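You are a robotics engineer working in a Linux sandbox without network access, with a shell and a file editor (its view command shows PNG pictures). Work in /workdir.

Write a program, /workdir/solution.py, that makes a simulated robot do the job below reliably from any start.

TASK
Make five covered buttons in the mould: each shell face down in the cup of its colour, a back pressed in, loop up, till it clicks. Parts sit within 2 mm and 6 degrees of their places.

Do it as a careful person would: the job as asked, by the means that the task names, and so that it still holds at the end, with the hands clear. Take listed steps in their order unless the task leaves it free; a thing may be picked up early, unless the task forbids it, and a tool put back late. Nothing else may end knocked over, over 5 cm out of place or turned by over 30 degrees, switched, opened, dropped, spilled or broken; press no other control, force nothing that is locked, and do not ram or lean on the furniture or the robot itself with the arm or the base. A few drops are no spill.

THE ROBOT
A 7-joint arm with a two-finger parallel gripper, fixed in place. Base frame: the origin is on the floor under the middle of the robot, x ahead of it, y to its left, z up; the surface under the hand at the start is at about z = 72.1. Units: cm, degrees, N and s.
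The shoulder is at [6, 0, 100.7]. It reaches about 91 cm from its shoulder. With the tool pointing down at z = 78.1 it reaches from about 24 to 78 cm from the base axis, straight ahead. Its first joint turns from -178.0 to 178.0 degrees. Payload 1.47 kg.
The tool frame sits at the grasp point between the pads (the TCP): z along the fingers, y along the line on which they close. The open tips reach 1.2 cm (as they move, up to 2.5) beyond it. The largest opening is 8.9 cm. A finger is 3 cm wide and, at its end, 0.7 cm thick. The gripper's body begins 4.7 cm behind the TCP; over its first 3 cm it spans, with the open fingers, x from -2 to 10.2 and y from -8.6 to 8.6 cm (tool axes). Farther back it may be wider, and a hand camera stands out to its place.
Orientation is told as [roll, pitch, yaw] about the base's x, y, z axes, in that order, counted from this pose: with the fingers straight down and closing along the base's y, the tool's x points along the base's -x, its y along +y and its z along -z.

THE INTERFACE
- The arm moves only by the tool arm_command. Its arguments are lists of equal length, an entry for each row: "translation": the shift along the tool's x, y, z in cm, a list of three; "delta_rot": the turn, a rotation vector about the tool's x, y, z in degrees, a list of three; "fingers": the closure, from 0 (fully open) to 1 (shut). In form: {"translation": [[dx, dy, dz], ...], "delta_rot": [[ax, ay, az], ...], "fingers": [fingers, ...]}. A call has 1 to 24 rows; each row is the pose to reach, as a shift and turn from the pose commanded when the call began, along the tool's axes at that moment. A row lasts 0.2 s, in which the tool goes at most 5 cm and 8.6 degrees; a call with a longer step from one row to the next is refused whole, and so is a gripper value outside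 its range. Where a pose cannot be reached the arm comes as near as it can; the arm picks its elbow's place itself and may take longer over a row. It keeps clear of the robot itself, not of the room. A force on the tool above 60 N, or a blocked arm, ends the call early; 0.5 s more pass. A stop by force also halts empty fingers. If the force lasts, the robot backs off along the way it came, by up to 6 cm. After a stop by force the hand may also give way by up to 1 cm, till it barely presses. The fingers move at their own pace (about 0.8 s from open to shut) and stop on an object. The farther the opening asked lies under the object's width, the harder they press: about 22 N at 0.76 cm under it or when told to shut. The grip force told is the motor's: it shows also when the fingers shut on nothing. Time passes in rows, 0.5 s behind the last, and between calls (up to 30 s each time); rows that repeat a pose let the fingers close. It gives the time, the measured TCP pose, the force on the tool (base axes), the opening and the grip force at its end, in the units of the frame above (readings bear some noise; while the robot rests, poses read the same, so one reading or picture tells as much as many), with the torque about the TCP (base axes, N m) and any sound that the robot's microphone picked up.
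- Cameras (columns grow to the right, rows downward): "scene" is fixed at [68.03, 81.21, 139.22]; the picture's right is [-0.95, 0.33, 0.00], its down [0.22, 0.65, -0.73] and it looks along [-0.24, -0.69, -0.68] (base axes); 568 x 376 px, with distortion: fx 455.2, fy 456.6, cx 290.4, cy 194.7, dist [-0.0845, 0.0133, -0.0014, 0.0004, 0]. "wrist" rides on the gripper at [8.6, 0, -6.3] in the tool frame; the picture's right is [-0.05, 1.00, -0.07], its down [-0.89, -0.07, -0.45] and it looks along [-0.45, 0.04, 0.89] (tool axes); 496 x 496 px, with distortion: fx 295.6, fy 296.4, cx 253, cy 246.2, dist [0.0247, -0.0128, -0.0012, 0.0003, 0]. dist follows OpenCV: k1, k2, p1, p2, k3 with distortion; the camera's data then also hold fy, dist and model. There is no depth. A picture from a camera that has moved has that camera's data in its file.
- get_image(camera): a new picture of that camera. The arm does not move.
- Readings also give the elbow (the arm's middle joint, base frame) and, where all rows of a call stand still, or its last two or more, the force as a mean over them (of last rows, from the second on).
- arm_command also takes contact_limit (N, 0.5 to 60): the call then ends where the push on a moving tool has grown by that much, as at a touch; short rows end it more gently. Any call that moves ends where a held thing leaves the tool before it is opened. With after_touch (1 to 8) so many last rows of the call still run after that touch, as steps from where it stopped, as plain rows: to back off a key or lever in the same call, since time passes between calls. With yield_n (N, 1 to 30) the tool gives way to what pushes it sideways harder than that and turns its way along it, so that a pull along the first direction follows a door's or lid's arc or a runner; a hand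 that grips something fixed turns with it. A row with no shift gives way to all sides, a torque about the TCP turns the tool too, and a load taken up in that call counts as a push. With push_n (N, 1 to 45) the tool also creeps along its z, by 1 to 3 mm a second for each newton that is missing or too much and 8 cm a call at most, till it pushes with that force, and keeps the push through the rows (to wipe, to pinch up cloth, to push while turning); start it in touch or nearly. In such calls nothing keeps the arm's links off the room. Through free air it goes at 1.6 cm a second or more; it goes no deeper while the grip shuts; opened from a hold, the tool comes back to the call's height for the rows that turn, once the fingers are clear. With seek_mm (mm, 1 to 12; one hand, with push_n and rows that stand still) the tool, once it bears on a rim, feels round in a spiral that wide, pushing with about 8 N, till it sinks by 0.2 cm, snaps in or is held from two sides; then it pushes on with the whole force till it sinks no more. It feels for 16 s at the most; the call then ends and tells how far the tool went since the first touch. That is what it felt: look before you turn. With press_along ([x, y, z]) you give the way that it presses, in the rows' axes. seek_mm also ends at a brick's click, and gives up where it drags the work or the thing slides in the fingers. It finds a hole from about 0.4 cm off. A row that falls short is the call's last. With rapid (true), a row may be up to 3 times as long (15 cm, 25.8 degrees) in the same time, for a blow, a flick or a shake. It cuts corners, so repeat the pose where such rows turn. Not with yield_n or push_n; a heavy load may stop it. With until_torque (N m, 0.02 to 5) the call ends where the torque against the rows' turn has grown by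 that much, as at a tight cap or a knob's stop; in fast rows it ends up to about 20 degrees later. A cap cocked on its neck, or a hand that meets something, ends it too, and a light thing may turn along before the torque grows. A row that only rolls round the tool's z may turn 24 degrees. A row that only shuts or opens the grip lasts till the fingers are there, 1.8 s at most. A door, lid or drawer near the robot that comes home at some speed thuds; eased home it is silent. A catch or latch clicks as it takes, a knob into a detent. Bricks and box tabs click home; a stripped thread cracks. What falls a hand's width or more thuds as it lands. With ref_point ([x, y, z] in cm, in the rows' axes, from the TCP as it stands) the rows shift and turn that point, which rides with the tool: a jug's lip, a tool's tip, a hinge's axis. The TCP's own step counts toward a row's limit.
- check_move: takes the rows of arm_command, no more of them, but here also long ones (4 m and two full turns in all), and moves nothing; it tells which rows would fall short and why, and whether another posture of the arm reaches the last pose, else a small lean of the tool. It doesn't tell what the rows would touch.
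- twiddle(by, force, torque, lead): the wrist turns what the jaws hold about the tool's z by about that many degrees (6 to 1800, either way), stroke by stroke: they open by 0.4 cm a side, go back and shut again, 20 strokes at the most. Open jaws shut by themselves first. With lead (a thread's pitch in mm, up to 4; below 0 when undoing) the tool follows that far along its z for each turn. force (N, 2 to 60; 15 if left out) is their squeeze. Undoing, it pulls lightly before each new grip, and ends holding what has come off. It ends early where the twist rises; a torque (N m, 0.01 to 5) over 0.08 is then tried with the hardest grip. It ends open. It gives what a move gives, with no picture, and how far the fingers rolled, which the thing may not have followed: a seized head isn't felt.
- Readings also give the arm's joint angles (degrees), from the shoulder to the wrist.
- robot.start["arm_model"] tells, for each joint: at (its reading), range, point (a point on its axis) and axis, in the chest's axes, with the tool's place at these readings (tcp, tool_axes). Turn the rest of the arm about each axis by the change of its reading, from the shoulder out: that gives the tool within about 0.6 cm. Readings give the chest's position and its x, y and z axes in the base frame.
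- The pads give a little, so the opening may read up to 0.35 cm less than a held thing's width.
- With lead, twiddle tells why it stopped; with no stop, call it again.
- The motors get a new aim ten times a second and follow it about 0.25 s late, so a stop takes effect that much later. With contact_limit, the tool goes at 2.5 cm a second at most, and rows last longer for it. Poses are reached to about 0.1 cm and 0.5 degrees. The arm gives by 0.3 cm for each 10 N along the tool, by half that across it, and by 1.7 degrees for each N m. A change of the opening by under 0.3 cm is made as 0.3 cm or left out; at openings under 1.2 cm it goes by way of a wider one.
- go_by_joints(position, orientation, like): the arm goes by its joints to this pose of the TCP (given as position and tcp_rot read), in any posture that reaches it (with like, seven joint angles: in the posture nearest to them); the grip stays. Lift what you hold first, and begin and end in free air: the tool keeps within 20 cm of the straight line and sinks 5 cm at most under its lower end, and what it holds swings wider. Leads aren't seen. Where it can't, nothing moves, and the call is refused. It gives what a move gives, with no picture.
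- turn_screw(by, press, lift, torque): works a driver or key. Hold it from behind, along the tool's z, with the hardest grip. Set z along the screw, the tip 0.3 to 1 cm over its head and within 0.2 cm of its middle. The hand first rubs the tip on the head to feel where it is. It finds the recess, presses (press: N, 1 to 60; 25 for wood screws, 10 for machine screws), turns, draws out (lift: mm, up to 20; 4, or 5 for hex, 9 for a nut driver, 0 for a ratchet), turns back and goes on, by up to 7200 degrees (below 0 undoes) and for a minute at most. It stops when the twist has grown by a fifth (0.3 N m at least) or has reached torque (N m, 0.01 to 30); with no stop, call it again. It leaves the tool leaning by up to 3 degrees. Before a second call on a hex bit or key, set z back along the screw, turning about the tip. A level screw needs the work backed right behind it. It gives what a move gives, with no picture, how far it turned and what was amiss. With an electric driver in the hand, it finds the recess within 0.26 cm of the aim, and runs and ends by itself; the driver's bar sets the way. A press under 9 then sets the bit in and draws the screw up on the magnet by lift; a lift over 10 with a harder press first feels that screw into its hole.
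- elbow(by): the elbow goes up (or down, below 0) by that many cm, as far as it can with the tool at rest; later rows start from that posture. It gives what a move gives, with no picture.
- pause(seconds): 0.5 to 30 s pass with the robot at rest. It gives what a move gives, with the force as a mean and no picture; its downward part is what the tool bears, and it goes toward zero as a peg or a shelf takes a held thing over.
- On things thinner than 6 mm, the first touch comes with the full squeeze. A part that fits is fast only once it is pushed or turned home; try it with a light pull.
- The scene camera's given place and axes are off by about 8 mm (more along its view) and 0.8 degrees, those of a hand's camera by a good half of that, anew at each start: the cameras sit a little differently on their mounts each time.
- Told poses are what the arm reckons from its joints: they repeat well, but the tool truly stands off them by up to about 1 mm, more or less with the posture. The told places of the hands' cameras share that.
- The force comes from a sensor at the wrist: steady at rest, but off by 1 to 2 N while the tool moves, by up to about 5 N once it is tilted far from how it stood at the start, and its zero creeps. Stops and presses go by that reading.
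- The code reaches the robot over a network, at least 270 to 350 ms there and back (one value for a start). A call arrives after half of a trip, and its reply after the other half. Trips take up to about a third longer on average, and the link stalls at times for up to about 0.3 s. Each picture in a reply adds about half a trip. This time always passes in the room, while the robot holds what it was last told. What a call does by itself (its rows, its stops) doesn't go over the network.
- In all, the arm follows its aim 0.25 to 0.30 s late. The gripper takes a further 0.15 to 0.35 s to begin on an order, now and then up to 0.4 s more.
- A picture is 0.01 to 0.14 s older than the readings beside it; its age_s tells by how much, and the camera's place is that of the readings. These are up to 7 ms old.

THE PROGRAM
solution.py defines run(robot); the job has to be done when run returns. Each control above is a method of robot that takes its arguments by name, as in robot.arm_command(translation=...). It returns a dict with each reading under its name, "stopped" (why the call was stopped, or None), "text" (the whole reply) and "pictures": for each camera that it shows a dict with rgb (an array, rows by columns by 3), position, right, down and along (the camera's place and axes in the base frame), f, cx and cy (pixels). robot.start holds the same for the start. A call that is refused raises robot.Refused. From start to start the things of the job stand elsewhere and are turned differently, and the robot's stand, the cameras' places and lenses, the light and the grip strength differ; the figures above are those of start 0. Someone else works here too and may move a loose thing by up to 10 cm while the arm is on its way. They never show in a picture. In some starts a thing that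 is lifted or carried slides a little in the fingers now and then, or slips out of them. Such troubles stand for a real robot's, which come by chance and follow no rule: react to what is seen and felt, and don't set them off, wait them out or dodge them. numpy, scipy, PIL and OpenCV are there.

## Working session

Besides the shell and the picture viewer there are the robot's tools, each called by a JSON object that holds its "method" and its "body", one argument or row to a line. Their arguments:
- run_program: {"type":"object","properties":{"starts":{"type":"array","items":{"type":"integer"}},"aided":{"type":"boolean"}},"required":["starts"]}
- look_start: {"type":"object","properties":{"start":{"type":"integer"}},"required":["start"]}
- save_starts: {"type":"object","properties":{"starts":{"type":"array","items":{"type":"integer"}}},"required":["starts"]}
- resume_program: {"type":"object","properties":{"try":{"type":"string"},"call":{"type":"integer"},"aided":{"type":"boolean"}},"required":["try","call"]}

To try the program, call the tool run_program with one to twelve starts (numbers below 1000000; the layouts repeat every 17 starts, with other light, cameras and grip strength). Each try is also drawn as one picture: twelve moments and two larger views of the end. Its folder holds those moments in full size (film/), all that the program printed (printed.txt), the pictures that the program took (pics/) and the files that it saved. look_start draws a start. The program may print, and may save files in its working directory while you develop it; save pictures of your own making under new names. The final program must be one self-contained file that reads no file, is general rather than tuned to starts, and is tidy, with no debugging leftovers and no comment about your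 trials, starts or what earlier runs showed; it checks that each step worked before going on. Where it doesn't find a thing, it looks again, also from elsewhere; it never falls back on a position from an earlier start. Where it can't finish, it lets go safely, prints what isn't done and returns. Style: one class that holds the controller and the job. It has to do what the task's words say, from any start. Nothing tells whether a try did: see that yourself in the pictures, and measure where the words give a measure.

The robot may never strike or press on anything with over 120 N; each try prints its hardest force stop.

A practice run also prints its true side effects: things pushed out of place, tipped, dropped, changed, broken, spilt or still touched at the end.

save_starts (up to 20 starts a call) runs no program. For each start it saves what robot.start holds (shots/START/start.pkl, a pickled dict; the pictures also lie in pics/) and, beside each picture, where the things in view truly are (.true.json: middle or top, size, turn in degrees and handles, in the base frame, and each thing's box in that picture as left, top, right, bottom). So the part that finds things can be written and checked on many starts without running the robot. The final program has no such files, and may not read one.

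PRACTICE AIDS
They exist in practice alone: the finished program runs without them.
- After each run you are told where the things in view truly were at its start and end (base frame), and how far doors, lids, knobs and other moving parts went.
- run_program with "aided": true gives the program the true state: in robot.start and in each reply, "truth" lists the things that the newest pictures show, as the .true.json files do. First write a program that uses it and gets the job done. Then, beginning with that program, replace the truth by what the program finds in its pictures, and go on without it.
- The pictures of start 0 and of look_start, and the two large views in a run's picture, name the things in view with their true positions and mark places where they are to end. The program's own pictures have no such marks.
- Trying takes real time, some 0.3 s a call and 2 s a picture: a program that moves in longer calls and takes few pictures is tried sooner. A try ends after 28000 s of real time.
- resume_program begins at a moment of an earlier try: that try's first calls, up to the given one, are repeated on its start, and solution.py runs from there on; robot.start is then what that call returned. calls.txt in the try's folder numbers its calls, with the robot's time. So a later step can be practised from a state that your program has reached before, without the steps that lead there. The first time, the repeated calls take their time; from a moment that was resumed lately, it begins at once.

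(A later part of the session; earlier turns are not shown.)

View /workdir/mine/scenes0.png

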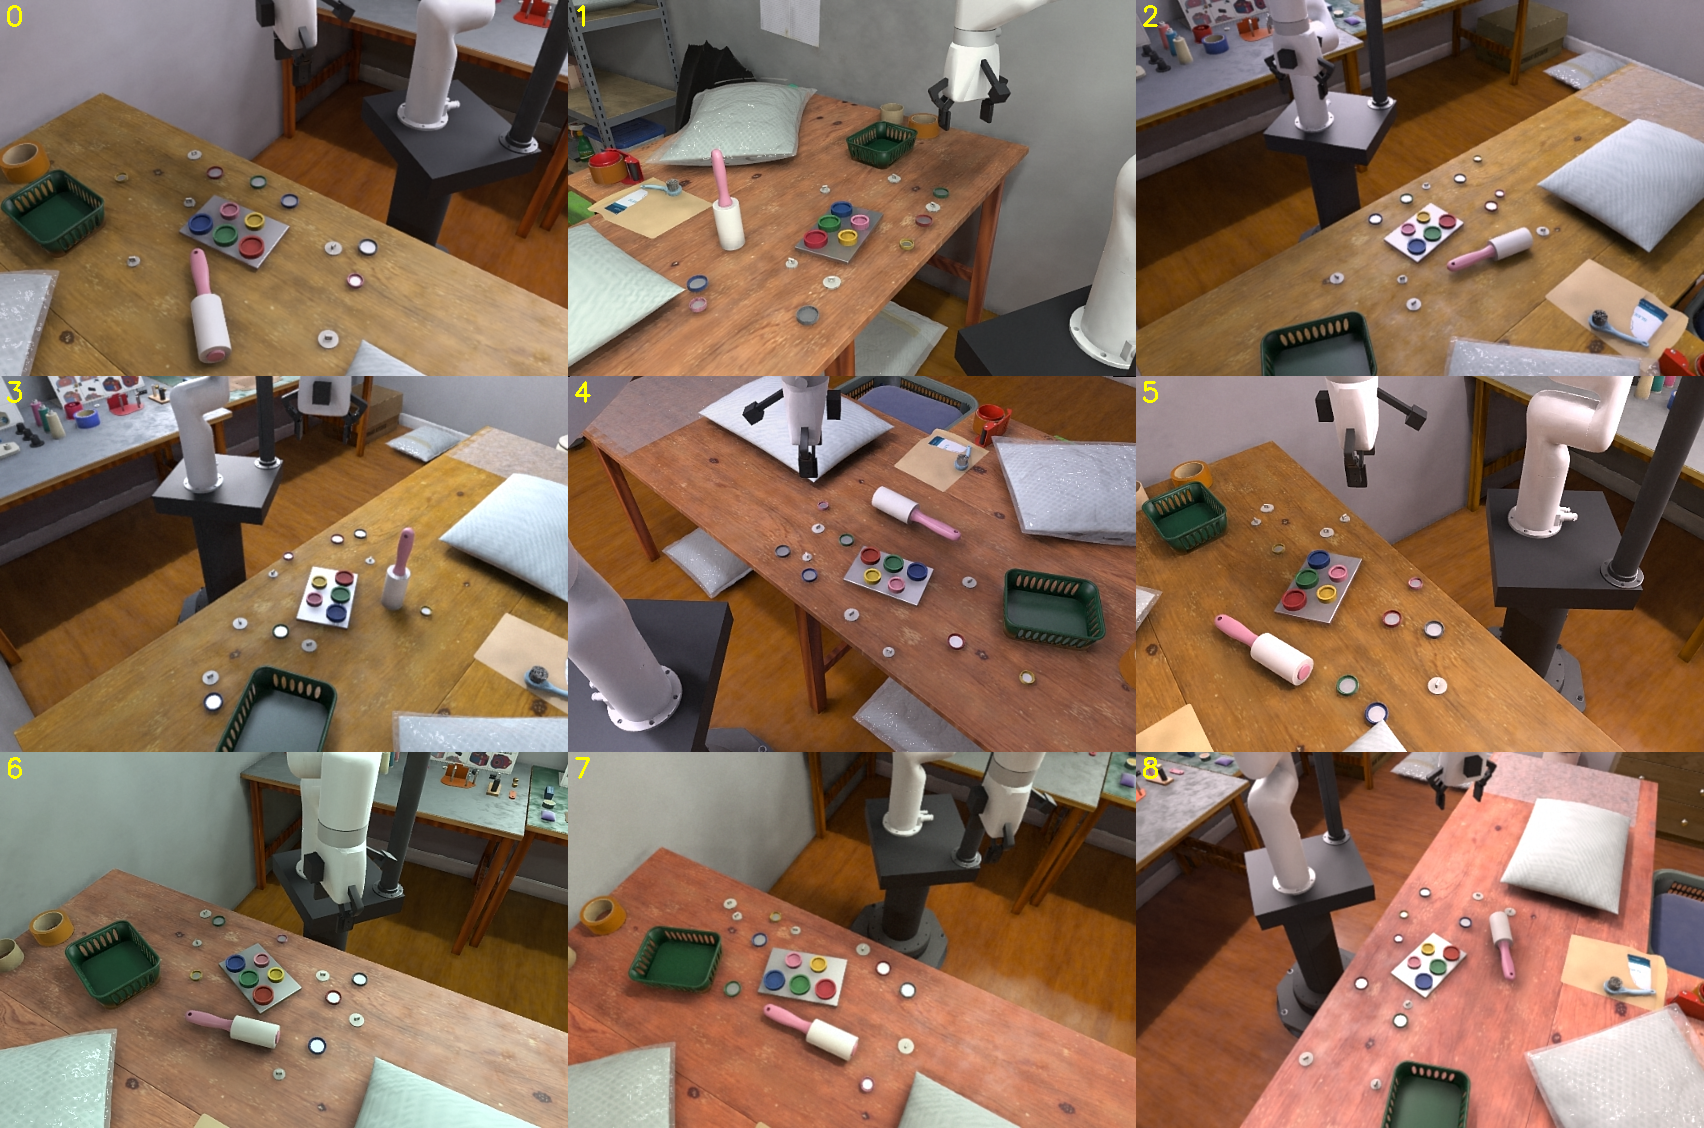

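View /workdir/mine/wrists0.png

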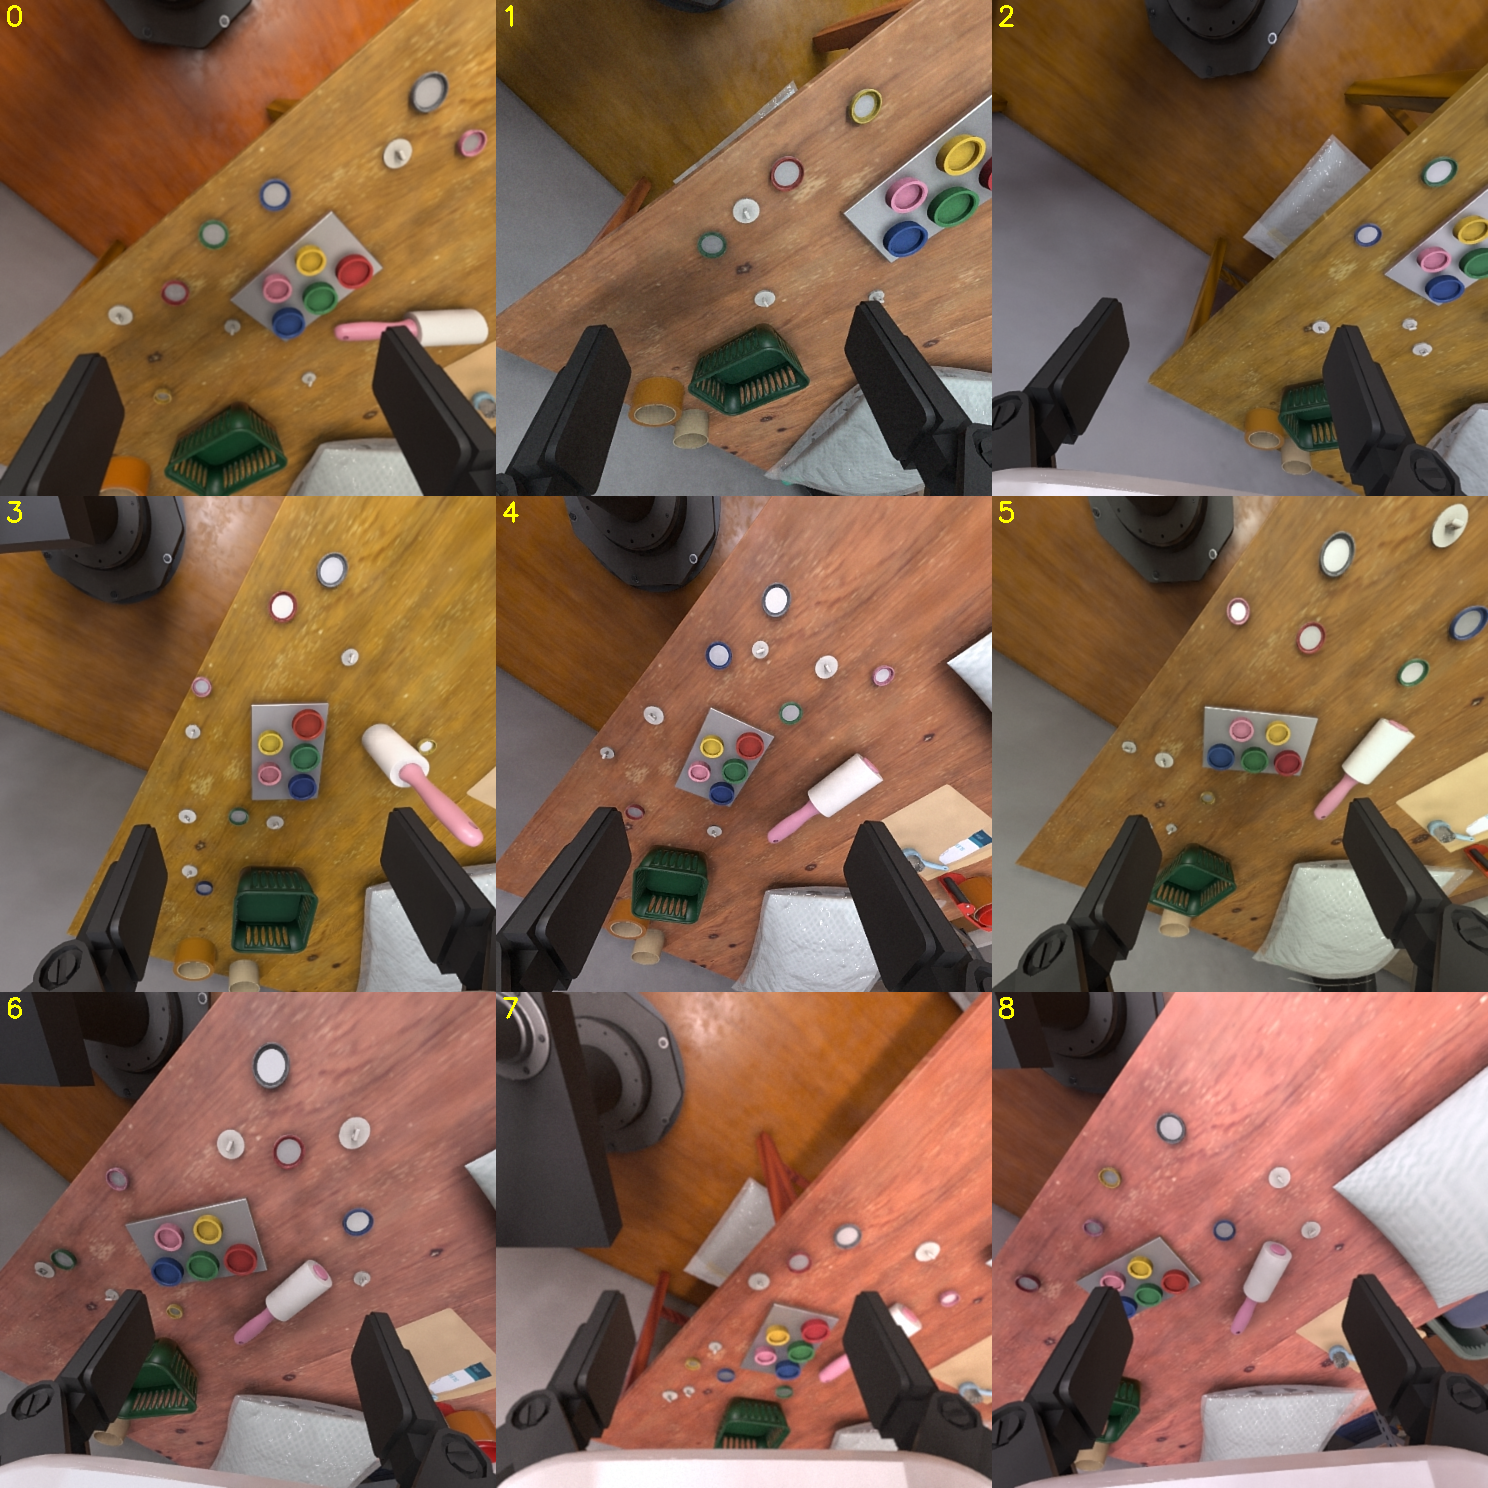

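View /workdir/mine/scenes1.png

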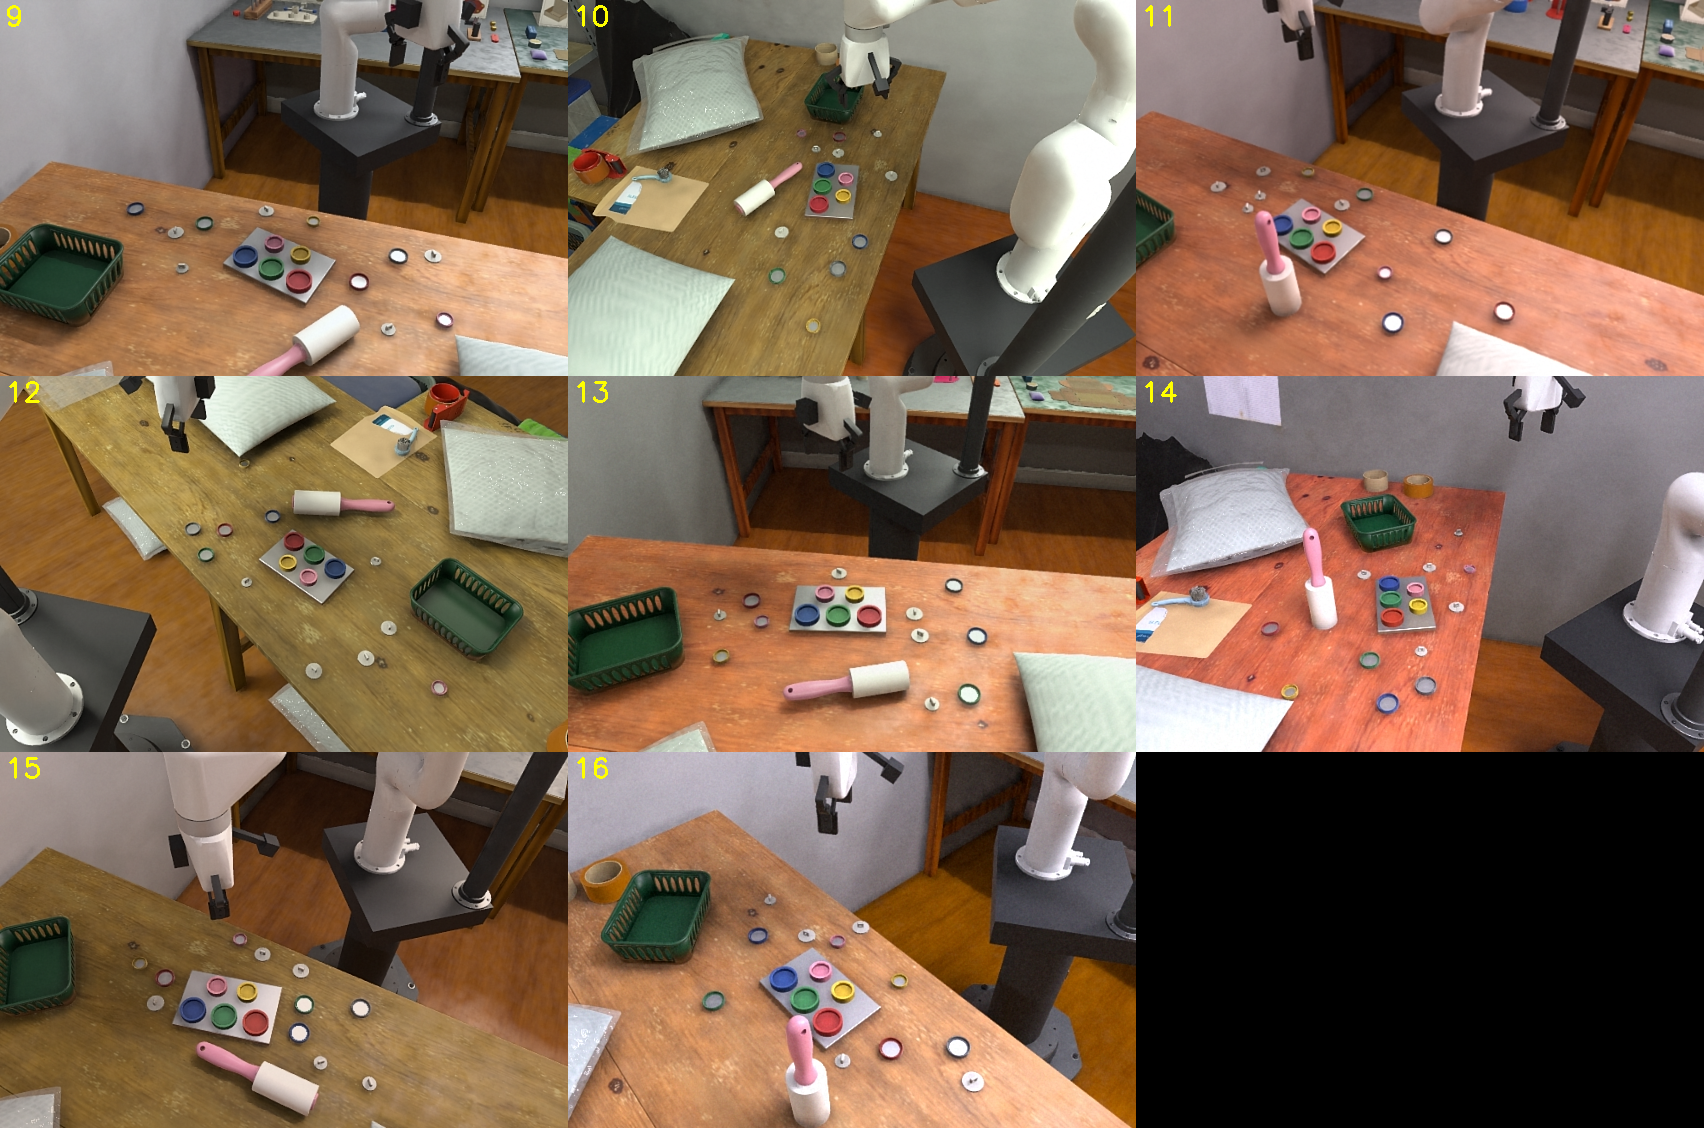

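View /workdir/mine/wrists1.png

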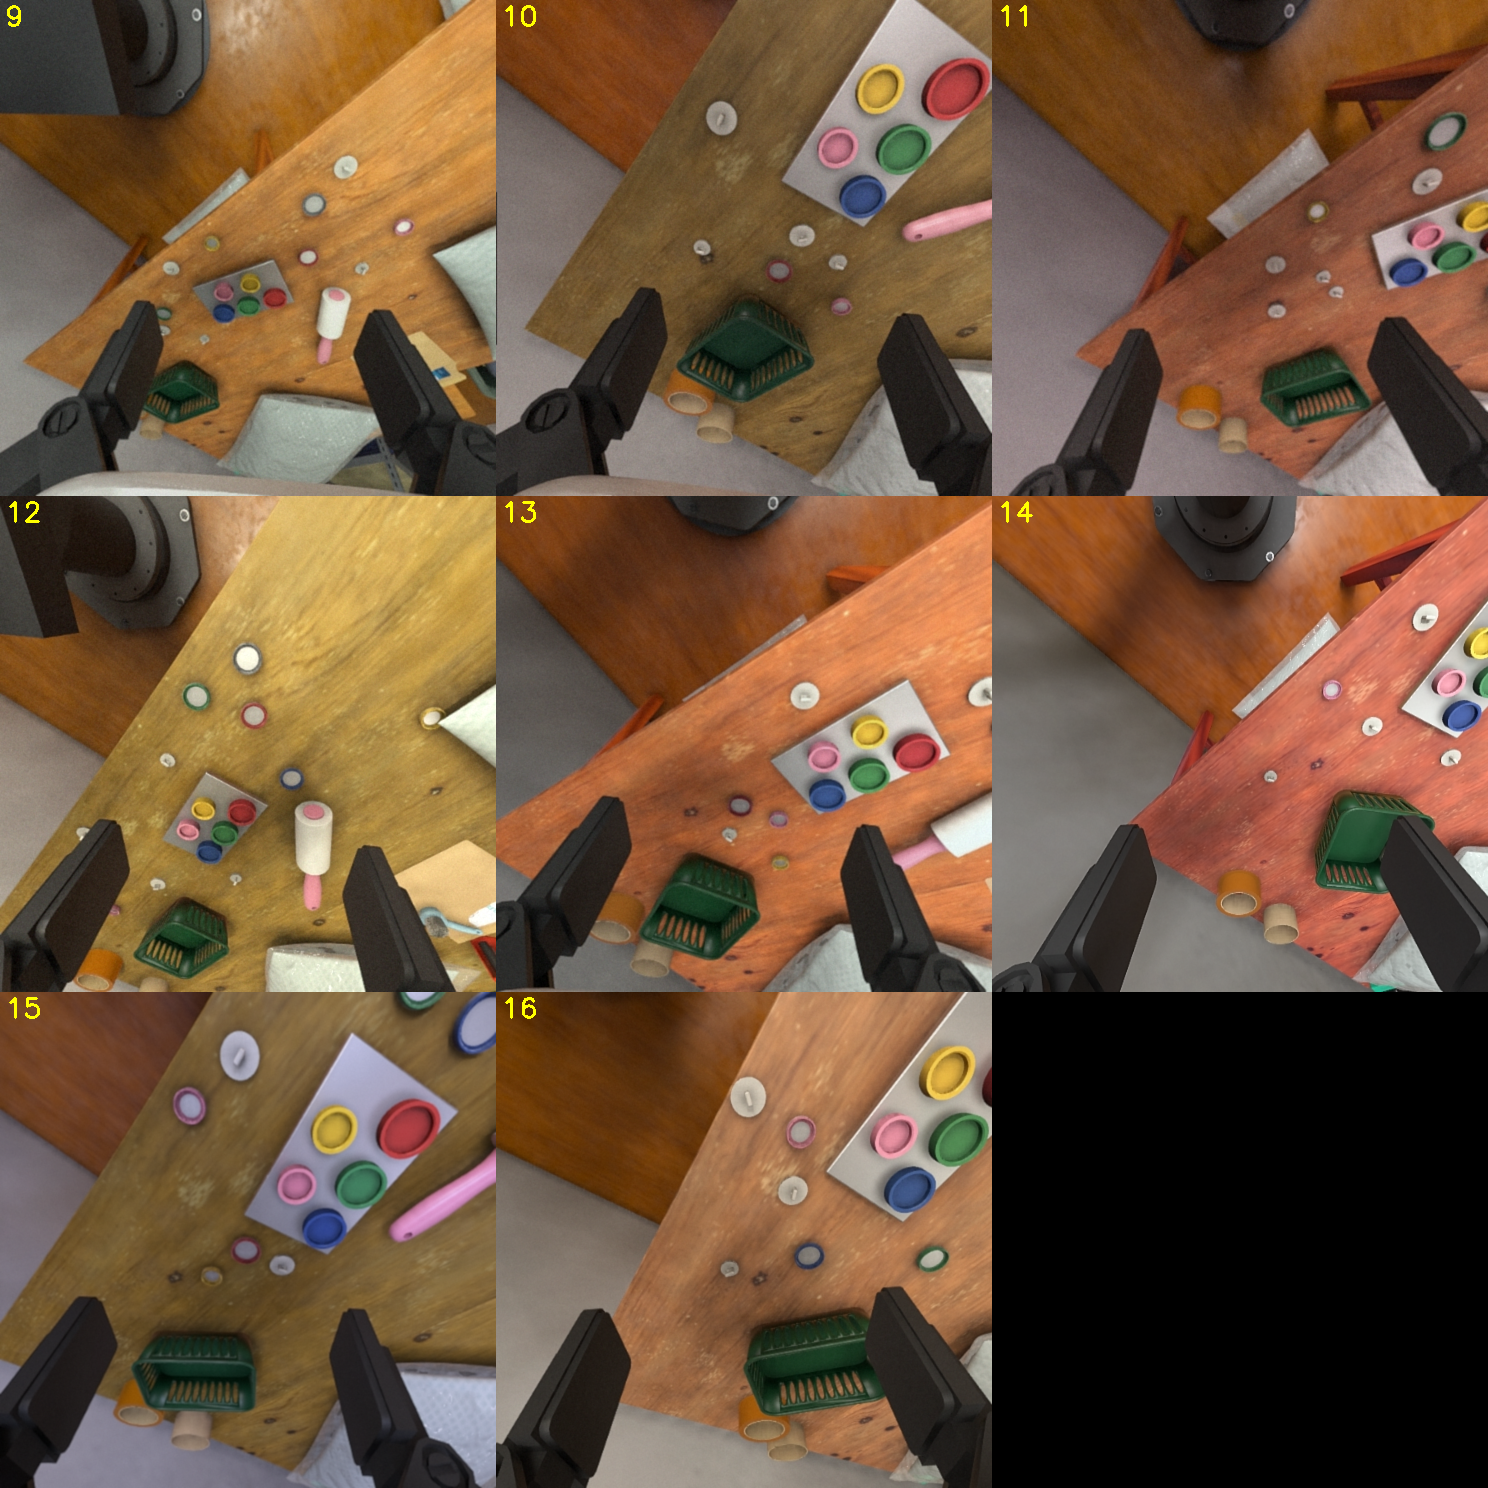

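```bash
cd /workdir && cat > solution.py <<'EOF'
import pickle
import numpy as np
from scipy.spatial.transform import Rotation as Rot, Slerp

DOWN = np.diag([-1.0, 1.0, -1.0])

def rot_of(rpy):
    return Rot.from_euler('xyz', rpy, degrees=True).as_matrix() @ DOWN

class Job:
    def __init__(self, robot):
        self.robot = robot
        self.last = robot.start
        self.p = np.array(robot.start['position'], float)
        self.R = rot_of(robot.start['tcp_rot'])
        self.f = 0.0
        self.log = []

    def move(self, p, R=None, f=None, step=4.5, hold=0, **kw):
        p = np.asarray(p, float)
        R = self.R if R is None else R
        f = self.f if f is None else f
        d = self.R.T @ (p - self.p)
        rv = Rot.from_matrix(self.R.T @ R).as_rotvec(degrees=True)
        n = max(1, int(np.ceil(max(np.linalg.norm(d) / step, np.linalg.norm(rv) / 8.0))))
        s = [min(1, (i + 1) / n) for i in range(n + hold)]
        r = self.robot.arm_command(translation=[(d * k).tolist() for k in s], delta_rot=[(rv * k).tolist() for k in s], fingers=[f] * len(s), **kw)
        self.p, self.R, self.f = p, R, f
        self.last = r
        print('cmd', p.round(2), kw, '\n', r['text'], list(r['pictures']))
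        return r

    def snap(self, tag):
        r = self.robot.get_image(camera='wrist')
        print('IMG', r['text'], [k for k in r])
        self.log.append((tag, self.last, r))

    def run(self):
        print([k for k in self.robot.start])
        T = {}
        for t in self.robot.start['truth']:
            T.setdefault(t['name'], []).append(t)
        m = np.array(T['button mould'][0]['centre'])
        z0 = T['button mould'][0]['foot_top_z'][0]
        for yaw, h in ((20, 16), (20, 9), (20, 5.5)):
            self.move([m[0] + 1, m[1], z0 + h], rot_of([0, 0, yaw]), hold=1)
            self.snap('mould')
        self.move([m[0], m[1], z0 + 8], rot_of([0, -30, 20]), hold=1)
        self.snap('mould')
        self.move([m[0] + 2, m[1] + 1, z0 + 9], rot_of([0, 25, 20]), hold=1)
        self.snap('mould')
        for name, k in (('green button shell', 0), ('large button back', 1)):
            c = np.array(T[name][k]['centre'])
            self.move([c[0], c[1], z0 + 9], rot_of([0, 0, 20]), hold=1)
            self.snap(name)
            self.move([c[0], c[1], z0 + 4], rot_of([0, 0, 20]), hold=1)
            self.snap(name)
            self.move([c[0], c[1], z0 + 3], rot_of([0, 0, -60]), hold=1)
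            self.snap(name)
        self.move([c[0], c[1], z0 + 10], rot_of([0, 0, 0]), hold=1)
        for f in (0.2, 0.4, 0.6, 0.8, 0.9, 1.0):
            self.move(self.p, f=f)
            self.snap('f%.1f' % f)
        r = self.robot.check_move(translation=[[-45, 0, 5]], delta_rot=[[0, 0, 0]], fingers=[1])
        print(r)
        self.move([49, 12, z0 + 5])
        self.move([49, 12, z0 + 1], step=0.2, contact_limit=3)
        self.move(self.p + [0, 0, 1.0])
        self.move(self.p + [0, 0, 8.0])
        pickle.dump(self.log, open('log.pkl', 'wb'))

def run(robot):
    Job(robot).run()
EOF
```

```text
(no output)
```

{"method": "run_program", "body": {
  "starts": [0],
  "aided": true
}}

```text
start 0: the program ran to its end; ended at 54 s after 40 calls; force stops 0; side effects: none; picture: runs/002_start0/film.png
truly, at the start (base frame, cm): red button shell middle [59.7, 2.6, 72.7], turned -14.0 degrees; green button shell middle [51.5, 8.7, 72.7], turned -134.0 degrees; blue button shell middle [46.9, 16.5, 72.7], turned 132.0 degrees; yellow button shell middle [80.0, -2.7, 72.7], turned -27.0 degrees; pink button shell middle [42.5, 39.3, 72.7], turned 126.0 degrees; large button back middle [51.1, 48.0, 72.9], turned -22.0 degrees; large button back middle [43.2, 30.9, 72.9], turned 33.0 degrees; large button back middle [63.0, -5.6, 72.9], turned 10.0 degrees; small button back middle [66.8, 9.8, 72.9], turned 168.0 degrees; small button back middle [79.4, 21.8, 72.9], turned 168.0 degrees; button mould middle [59.8, 20.6, 73.3], turned -48.0 degrees; grey button shell middle [37.0, 33.0, 72.7], turned 117.0 degrees; lint roller middle [68.3, 35.6, 74.6], turned 87.0 degrees
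truly, at the end (base frame, cm): red button shell middle [59.7, 2.6, 72.7], turned -14.0 degrees; green button shell middle [51.5, 8.7, 72.7], turned -134.0 degrees; blue button shell middle [46.9, 16.5, 72.7], turned 132.0 degrees; yellow button shell middle [80.0, -2.7, 72.7], turned -27.0 degrees; pink button shell middle [42.5, 39.3, 72.7], turned 126.0 degrees; large button back middle [51.1, 48.0, 72.9], turned -22.0 degrees; large button back middle [43.2, 30.9, 72.9], turned 33.0 degrees; large button back middle [63.0, -5.6, 72.9], turned 10.0 degrees; small button back middle [66.8, 9.8, 72.9], turned 168.0 degrees; small button back middle [79.4, 21.8, 72.9], turned 168.0 degrees; button mould middle [59.8, 20.6, 73.3], turned -48.0 degrees; grey button shell middle [37.0, 33.0, 72.7], turned 117.0 degrees; lint roller middle [68.3, 35.6, 74.6], turned 87.0 degrees
 'size': [2.3, 2.3, 1.6], 'yaw': 168.0, 'tilt': 0, 'foot_top_z': [72.1, 73.7]}, {'name': 'grey button shell', 'centre': [37.0, 33.0, 72.7], 'size': [3.7, 3.7, 1.1], 'yaw': 117.0, 'tilt': 0, 'foot_top_z': [72.1, 73.2]}, {'name': 'button mould', 'centre': [59.8, 20.6, 73.3], 'size': [18.2, 11.8, 2.5], 'yaw': -48.0, 'tilt': 0, 'foot_top_z': [72.1, 74.6]}, {'name': 'lint roller', 'centre': [68.3, 35.6, 74.6], 'size': [20.9, 4.9, 4.9], 'yaw': 87.0, 'tilt': 0, 'foot_top_z': [72.1, 77.1], 'handles': [[68.0, 30.1, 74.6]]}], 'pictures': {}}
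cmd [49.  12.  77.1] {} 
 time_s: 47.5
position: [49.03, 12.03, 76.67]
tcp_rot: [0.7, -1.4, -0.2]
wrist_force: [0.3, -0.4, 0.5]
moment: [0.05, 0.04, 0.0]
gripper_width: 0.0
grasp_force: 17.5
joint angles: [118.1, -82.4, -92.2, 128.2, -86.4, 82.4, -113.9]
elbow: [24.3, -23.19, 104.4]
joints allow a turn about the tool's z of: [290.0, -60.0]
chest position: [-0.01, -0.02, 100.72]
chest axes: [[1.0, 0.0, 0.0], [0.0, 1.0, 0.0], [0.0, 0.0, 1.0]] []
cmd [49.  12.  73.1] {'contact_limit': 3} 
 time_s: 50.8
position: [49.06, 12.07, 74.61]
tcp_rot: [0.7, -1.4, -0.2]
wrist_force: [-0.3, -0.2, 0.7]
moment: [0.05, 0.0, 0.01]
gripper_width: 0.0
grasp_force: 17.4
joint angles: [118.7, -83.1, -95.2, 127.9, -88.7, 80.5, -113.6]
elbow: [24.6, -23.01, 103.81]
joints allow a turn about the tool's z of: [290.0, -60.0]
chest position: [-0.01, -0.02, 100.72]
chest axes: [[1.0, 0.0, 0.0], [0.0, 1.0, 0.0], [0.0, 0.0, 1.0]]
stopped in row 12: the force on the tool changed by as much as was asked; the commanded pose now lies on the row's line, as far along as the tool got []
cmd [49.  12.  74.1] {} 
 time_s: 52.7
position: [49.1, 11.94, 75.59]
tcp_rot: [0.7, -1.4, -0.2]
wrist_force: [-0.2, -0.1, 0.2]
moment: [0.02, -0.03, 0.0]
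gripper_width: 0.0
grasp_force: 18.0
joint angles: [118.3, -82.4, -93.9, 128.0, -87.4, 81.0, -113.9]
elbow: [24.4, -23.1, 104.21]
joints allow a turn about the tool's z of: [290.0, -60.0]
chest position: [-0.01, -0.02, 100.72]
chest axes: [[1.0, 0.0, 0.0], [0.0, 1.0, 0.0], [0.0, 0.0, 1.0]] []
cmd [49.  12.  82.1] {} 
 time_s: 54.0
position: [48.9, 11.93, 83.61]
tcp_rot: [0.7, -1.5, -0.2]
wrist_force: [0.0, 0.1, 0.3]
moment: [-0.01, 0.0, 0.01]
gripper_width: 0.0
grasp_force: 18.3
joint angles: [117.0, -78.3, -83.0, 127.3, -77.6, 87.1, -115.0]
elbow: [23.6, -23.1, 107.18]
joints allow a turn about the tool's z of: [330.0, -60.0]
chest position: [-0.01, -0.02, 100.72]
chest axes: [[1.0, 0.0, 0.0], [0.0, 1.0, 0.0], [0.0, 0.0, 1.0]] []
```

```bash
cd /workdir && ls runs/002_start0 runs/002_start0/pics; cat runs/002_start0/calls.txt | cut -c1-200 | head -50; cut -c1-400 runs/002_start0/printed.txt | grep -v -e chest -e elbow -e moment | head -220
```

```text
runs/002_start0:
calls.txt
film
film.png
log.pkl
pics
printed.txt
solution.py

runs/002_start0/pics:
000_scene.json
000_scene.png
000_wrist.json
000_wrist.png
002_wrist.json
002_wrist.png
004_wrist.json
004_wrist.png
007_wrist.json
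007_wrist.png
009_wrist.json
009_wrist.png
012_wrist.json
012_wrist.png
014_wrist.json
014_wrist.png
016_wrist.json
016_wrist.png
019_wrist.json
019_wrist.png
021_wrist.json
021_wrist.png
024_wrist.json
024_wrist.png
026_wrist.json
026_wrist.png
030_wrist.json
030_wrist.png
032_wrist.json
032_wrist.png
035_wrist.json
035_wrist.png
037_wrist.json
037_wrist.png
039_wrist.json
039_wrist.png
042_wrist.json
042_wrist.png
1 1.9 s arm_command
2 2.3 s get_image
3 4.0 s arm_command
4 4.3 s get_image
5 5.8 s arm_command
6 6.1 s get_image
7 8.2 s arm_command
8 8.5 s get_image
9 11.3 s arm_command
10 11.7 s get_image
11 13.8 s arm_command
12 14.2 s get_image
13 15.8 s arm_command
14 16.2 s get_image
15 19.7 s arm_command
16 20.0 s get_image
17 23.3 s arm_command
18 23.7 s get_image
19 25.4 s arm_command
20 25.7 s get_image
21 29.0 s arm_command
22 29.3 s get_image
23 32.2 s arm_command
24 33.9 s arm_command
25 34.2 s get_image
26 35.9 s arm_command
27 36.2 s get_image
28 37.9 s arm_command
29 38.3 s get_image
30 39.9 s arm_command
31 40.3 s get_image
32 42.0 s arm_command
33 42.3 s get_image
34 43.9 s arm_command
35 44.3 s get_image
36 44.8 s check_move
37 47.5 s arm_command
38 50.8 s arm_command
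39 52.7 s arm_command
40 54.0 s arm_command
cmd [60.8 20.6 88.1] {} 
 time_s: 1.9
position: [60.77, 20.56, 88.06]
tcp_rot: [0.0, 0.2, 19.8]
wrist_force: [0.5, -0.2, 0.3]
gripper_width: 8.87
grasp_force: 0.0
joint angles: [151.0, -49.9, -111.0, 92.4, -48.4, 72.7, -150.9]
joints allow a turn about the tool's z of: [340.0, -30.0]
IMG taken ['stopped', 'text', 'taken', 'truth', 'pictures']
cmd [60.8 20.6 81.1] {} 
 time_s: 4.0
position: [60.81, 20.51, 81.07]
tcp_rot: [0.0, 0.1, 19.8]
wrist_force: [0.0, -0.2, 0.3]
gripper_width: 8.87
grasp_force: 0.1
joint angles: [152.8, -54.5, -116.5, 95.4, -53.2, 65.5, -148.5]
joints allow a turn about the tool's z of: [340.0, -30.0]
IMG taken ['stopped', 'text', 'taken', 'truth', 'pictures']
cmd [60.8 20.6 77.6] {} 
 time_s: 5.8
position: [60.78, 20.61, 77.58]
tcp_rot: [0.0, 0.1, 19.8]
wrist_force: [0.3, -0.3, 0.3]
gripper_width: 8.87
grasp_force: 0.1
joint angles: [154.0, -57.7, -118.9, 95.7, -56.4, 62.7, -147.1]
joints allow a turn about the tool's z of: [330.0, -30.0]
IMG taken ['stopped', 'text', 'taken', 'truth', 'pictures']
cmd [59.8 20.6 80.1] {} 
 time_s: 8.2
position: [59.83, 20.56, 80.12]
tcp_rot: [0.0, -30.0, 20.1]
wrist_force: [-0.3, 1.4, -0.3]
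gripper_width: 8.87
grasp_force: 0.1
joint angles: [142.6, -43.3, -122.7, 120.4, -91.6, 25.9, -114.5]
joints allow a turn about the tool's z of: [290.0, -60.0]
IMG taken ['stopped', 'text', 'taken', 'truth', 'pictures']
cmd [61.8 21.6 81.1] {} 
 time_s: 11.3
position: [61.76, 21.52, 81.06]
tcp_rot: [0.3, 23.4, 20.0]
wrist_force: [0.1, -0.6, 0.2]
gripper_width: 8.87
grasp_force: 0.0
joint angles: [175.2, -80.0, -100.1, 47.1, -66.5, 111.1, -156.8]
joints allow a turn about the tool's z of: [330.0, -20.0]
IMG taken ['stopped', 'text', 'taken', 'truth', 'pictures']
cmd [51.5  8.7 81.1] {} 
 time_s: 13.8
position: [51.44, 8.58, 80.73]
tcp_rot: [0.0, -1.5, 19.8]
wrist_force: [0.9, 0.1, 0.4]
gripper_width: 8.87
grasp_force: 0.1
joint angles: [115.1, -77.7, -88.3, 124.4, -79.9, 83.3, -140.5]
joints allow a turn about the tool's z of: [350.0, -30.0]
IMG taken ['stopped', 'text', 'taken', 'truth', 'pictures']
cmd [51.5  8.7 76.1] {} 
 time_s: 15.8
position: [51.53, 8.67, 75.71]
tcp_rot: [0.0, -1.4, 19.8]
wrist_force: [-0.3, -0.3, 0.5]
gripper_width: 8.87
grasp_force: 0.1
joint angles: [116.4, -80.6, -94.8, 124.4, -85.8, 79.7, -139.6]
joints allow a turn about the tool's z of: [350.0, -30.0]
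IMG taken ['stopped', 'text', 'taken', 'truth', 'pictures']
cmd [51.5  8.7 75.1] {} 
 time_s: 19.7
position: [51.6, 8.64, 74.72]
tcp_rot: [1.4, -0.2, -60.0]
wrist_force: [0.1, -0.2, 0.5]
gripper_width: 8.87
grasp_force: 0.1
joint angles: [116.8, -79.4, -96.9, 124.3, -85.9, 77.3, -59.9]
joints allow a turn about the tool's z of: [230.0, -110.0]
IMG taken ['stopped', 'text', 'taken', 'truth', 'pictures']
cmd [43.2 30.9 81.1] {} 
 time_s: 23.3
position: [43.19, 30.91, 80.73]
tcp_rot: [0.1, -1.5, 19.9]
wrist_force: [-0.1, -0.2, 0.6]
gripper_width: 8.87
grasp_force: 0.0
joint angles: [147.8, -78.2, -88.9, 119.9, -80.6, 84.4, -112.4]
joints allow a turn about the tool's z of: [310.0, -60.0]
IMG taken ['stopped', 'text', 'taken', 'truth', 'pictures']
cmd [43.2 30.9 76.1] {} 
 time_s: 25.4
position: [43.24, 30.85, 75.65]
tcp_rot: [0.0, -1.5, 19.8]
wrist_force: [0.3, 0.0, 0.7]
gripper_width: 8.87
grasp_force: 0.1
joint angles: [148.7, -80.4, -95.4, 120.2, -85.7, 80.0, -111.6]
joints allow a turn about the tool's z of: [290.0, -60.0]
IMG taken ['stopped', 'text', 'taken', 'truth', 'pictures']
cmd [43.2 30.9 75.1] {} 
 time_s: 29.0
position: [43.37, 30.86, 74.68]
tcp_rot: [1.3, -0.4, -60.3]
wrist_force: [0.4, -0.2, 0.7]
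gripper_width: 8.87
grasp_force: 0.1
joint angles: [149.3, -79.7, -97.3, 119.7, -85.9, 78.3, -31.6]
joints allow a turn about the tool's z of: [210.0, -140.0]
IMG taken ['stopped', 'text', 'taken', 'truth', 'pictures']
cmd [43.2 30.9 82.1] {} 
 time_s: 32.2
position: [43.16, 30.76, 81.71]
tcp_rot: [0.7, -1.5, -0.1]
wrist_force: [0.7, -0.2, 0.1]
gripper_width: 8.87
grasp_force: 0.0
joint angles: [147.4, -77.9, -87.5, 119.9, -79.8, 85.4, -92.6]
joints allow a turn about the tool's z of: [290.0, -80.0]
cmd [43.2 30.9 82.1] {} 
 time_s: 33.9
position: [43.16, 30.77, 81.69]
tcp_rot: [0.7, -1.5, -0.2]
wrist_force: [0.5, -0.3, 0.3]
mean force: [0.71, -0.16, 0.24]
gripper_width: 7.07
grasp_force: 0.0
joint angles: [147.5, -78.0, -87.5, 119.9, -79.8, 85.4, -92.5]
joints allow a turn about the tool's z of: [290.0, -80.0]
IMG taken ['stopped', 'text', 'taken', 'truth', 'pictures']
cmd [43.2 30.9 82.1] {} 
 time_s: 35.9
position: [43.16, 30.77, 81.69]
tcp_rot: [0.7, -1.5, -0.2]
wrist_force: [0.7, 0.2, 0.2]
mean force: [0.69, -0.17, 0.21]
gripper_width: 5.27
grasp_force: 0.0
joint angles: [147.5, -78.0, -87.5, 119.9, -79.8, 85.4, -92.5]
joints allow a turn about the tool's z of: [290.0, -80.0]
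IMG taken ['stopped', 'text', 'taken', 'truth', 'pictures']
cmd [43.2 30.9 82.1] {} 
 time_s: 37.9
position: [43.16, 30.78, 81.69]
tcp_rot: [0.7, -1.5, -0.2]
wrist_force: [0.7, -0.1, 0.1]
mean force: [0.66, -0.16, 0.24]
gripper_width: 3.6
grasp_force: 0.0
joint angles: [147.5, -78.0, -87.5, 119.9, -79.8, 85.4, -92.5]
joints allow a turn about the tool's z of: [290.0, -80.0]
IMG taken ['stopped', 'text', 'taken', 'truth', 'pictures']
cmd [43.2 30.9 82.1] {} 
 time_s: 39.9
position: [43.16, 30.77, 81.69]
tcp_rot: [0.7, -1.5, -0.2]
wrist_force: [0.5, 0.0, 0.1]
mean force: [0.67, -0.15, 0.28]
gripper_width: 1.8
grasp_force: 0.1
joint angles: [147.5, -78.0, -87.5, 119.9, -79.8, 85.4, -92.5]
joints allow a turn about the tool's z of: [290.0, -80.0]
IMG taken ['stopped', 'text', 'taken', 'truth', 'pictures']
cmd [43.2 30.9 82.1] {} 
 time_s: 42.0
position: [43.16, 30.78, 81.69]
tcp_rot: [0.7, -1.5, -0.2]
wrist_force: [0.7, -0.1, 0.5]
mean force: [0.69, -0.12, 0.31]
gripper_width: 0.95
grasp_force: 0.1
joint angles: [147.5, -78.0, -87.5, 119.9, -79.8, 85.4, -92.5]
joints allow a turn about the tool's z of: [290.0, -80.0]
IMG taken ['stopped', 'text', 'taken', 'truth', 'pictures']
cmd [43.2 30.9 82.1] {} 
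 time_s: 43.9
position: [43.16, 30.77, 81.69]
tcp_rot: [0.7, -1.5, -0.2]
wrist_force: [0.6, -0.2, 0.3]
mean force: [0.67, -0.1, 0.27]
gripper_width: 0.0
grasp_force: 17.6
joint angles: [147.5, -78.0, -87.5, 119.9, -79.8, 85.4, -92.5]
joints allow a turn about the tool's z of: [290.0, -80.0]
IMG taken ['stopped', 'text', 'taken', 'truth', 'pictures']
{'stopped': None, 'text': 'would fall short: row 1 (row 1: joint 1 at its end (1 is at the shoulder); short by 19.8 cm and 0.0 degrees; no clear posture reaches the last pose from here)', 'would fall short': 'row 1 (row 1: joint 1 at its end (1 is at the shoulder); short by 19.8 cm and 0.0 degrees; no clear posture reaches the last pose from here)', 'truth': [{'name': 'red button shell', 'centre':
cmd [49.  12.  77.1] {} 
 time_s: 47.5
position: [49.03, 12.03, 76.67]
tcp_rot: [0.7, -1.4, -0.2]
wrist_force: [0.3, -0.4, 0.5]
gripper_width: 0.0
grasp_force: 17.5
joint angles: [118.1, -82.4, -92.2, 128.2, -86.4, 82.4, -113.9]
joints allow a turn about the tool's z of: [290.0, -60.0]
cmd [49.  12.  73.1] {'contact_limit': 3} 
 time_s: 50.8
position: [49.06, 12.07, 74.61]
tcp_rot: [0.7, -1.4, -0.2]
wrist_force: [-0.3, -0.2, 0.7]
gripper_width: 0.0
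grasp_force: 17.4
joint angles: [118.7, -83.1, -95.2, 127.9, -88.7, 80.5, -113.6]
joints allow a turn about the tool's z of: [290.0, -60.0]
stopped in row 12: the force on the tool changed by as much as was asked; the commanded pose now lies on the row's line, as far along as the tool got []
cmd [49.  12.  74.1] {} 
 time_s: 52.7
position: [49.1, 11.94, 75.59]
tcp_rot: [0.7, -1.4, -0.2]
wrist_force: [-0.2, -0.1, 0.2]
gripper_width: 0.0
grasp_force: 18.0
joint angles: [118.3, -82.4, -93.9, 128.0, -87.4, 81.0, -113.9]
joints allow a turn about the tool's z of: [290.0, -60.0]
cmd [49.  12.  82.1] {} 
 time_s: 54.0
position: [48.9, 11.93, 83.61]
tcp_rot: [0.7, -1.5, -0.2]
wrist_force: [0.0, 0.1, 0.3]
gripper_width: 0.0
```

```bash
cd /workdir && python3 -c "
import pickle,cv2,numpy as np
L=pickle.load(open('runs/002_start0/log.pkl','rb'))
I=[r['pictures']['wrist']['rgb'][:,:,::-1] for _,_,r in L]
I.append(I[0]*0)
for k in range(2):
    cv2.imwrite(f'mine/e{k}.png',np.vstack([np.hstack(I[k*9+r*3:k*9+r*3+3]) for r in range(3)]))
print(L[4][1]['text'], L[4][1]['stopped'], list(L[4][1]))
"; grep -n -A14 'cmd \[61.8' runs/002_start0/printed.txt
```

```text
time_s: 11.3
position: [61.76, 21.52, 81.06]
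tcp_rot: [0.3, 23.4, 20.0]
wrist_force: [0.1, -0.6, 0.2]
moment: [0.1, 0.0, -0.05]
gripper_width: 8.87
grasp_force: 0.0
joint angles: [175.2, -80.0, -100.1, 47.1, -66.5, 111.1, -156.8]
elbow: [35.3, 2.69, 104.89]
joints allow a turn about the tool's z of: [330.0, -20.0]
chest position: [-0.01, -0.02, 100.72]
chest axes: [[1.0, 0.0, 0.0], [0.0, 1.0, 0.0], [0.0, 0.0, 1.0]] None ['stopped', 'text', 'time_s', 'position', 'tcp_rot', 'wrist_force', 'moment', 'gripper_width', 'grasp_force', 'joint angles', 'elbow', "joints allow a turn about the tool's z of", 'chest position', 'chest axes', 'truth', 'pictures']
58:cmd [61.8 21.6 81.1] {} 
59- time_s: 11.3
60-position: [61.76, 21.52, 81.06]
61-tcp_rot: [0.3, 23.4, 20.0]
62-wrist_force: [0.1, -0.6, 0.2]
63-moment: [0.1, 0.0, -0.05]
64-gripper_width: 8.87
65-grasp_force: 0.0
66-joint angles: [175.2, -80.0, -100.1, 47.1, -66.5, 111.1, -156.8]
67-elbow: [35.3, 2.69, 104.89]
68-joints allow a turn about the tool's z of: [330.0, -20.0]
69-chest position: [-0.01, -0.02, 100.72]
70-chest axes: [[1.0, 0.0, 0.0], [0.0, 1.0, 0.0], [0.0, 0.0, 1.0]] []
71-IMG taken ['stopped', 'text', 'taken', 'truth', 'pictures']
72-cmd [51.5  8.7 81.1] {} 
```

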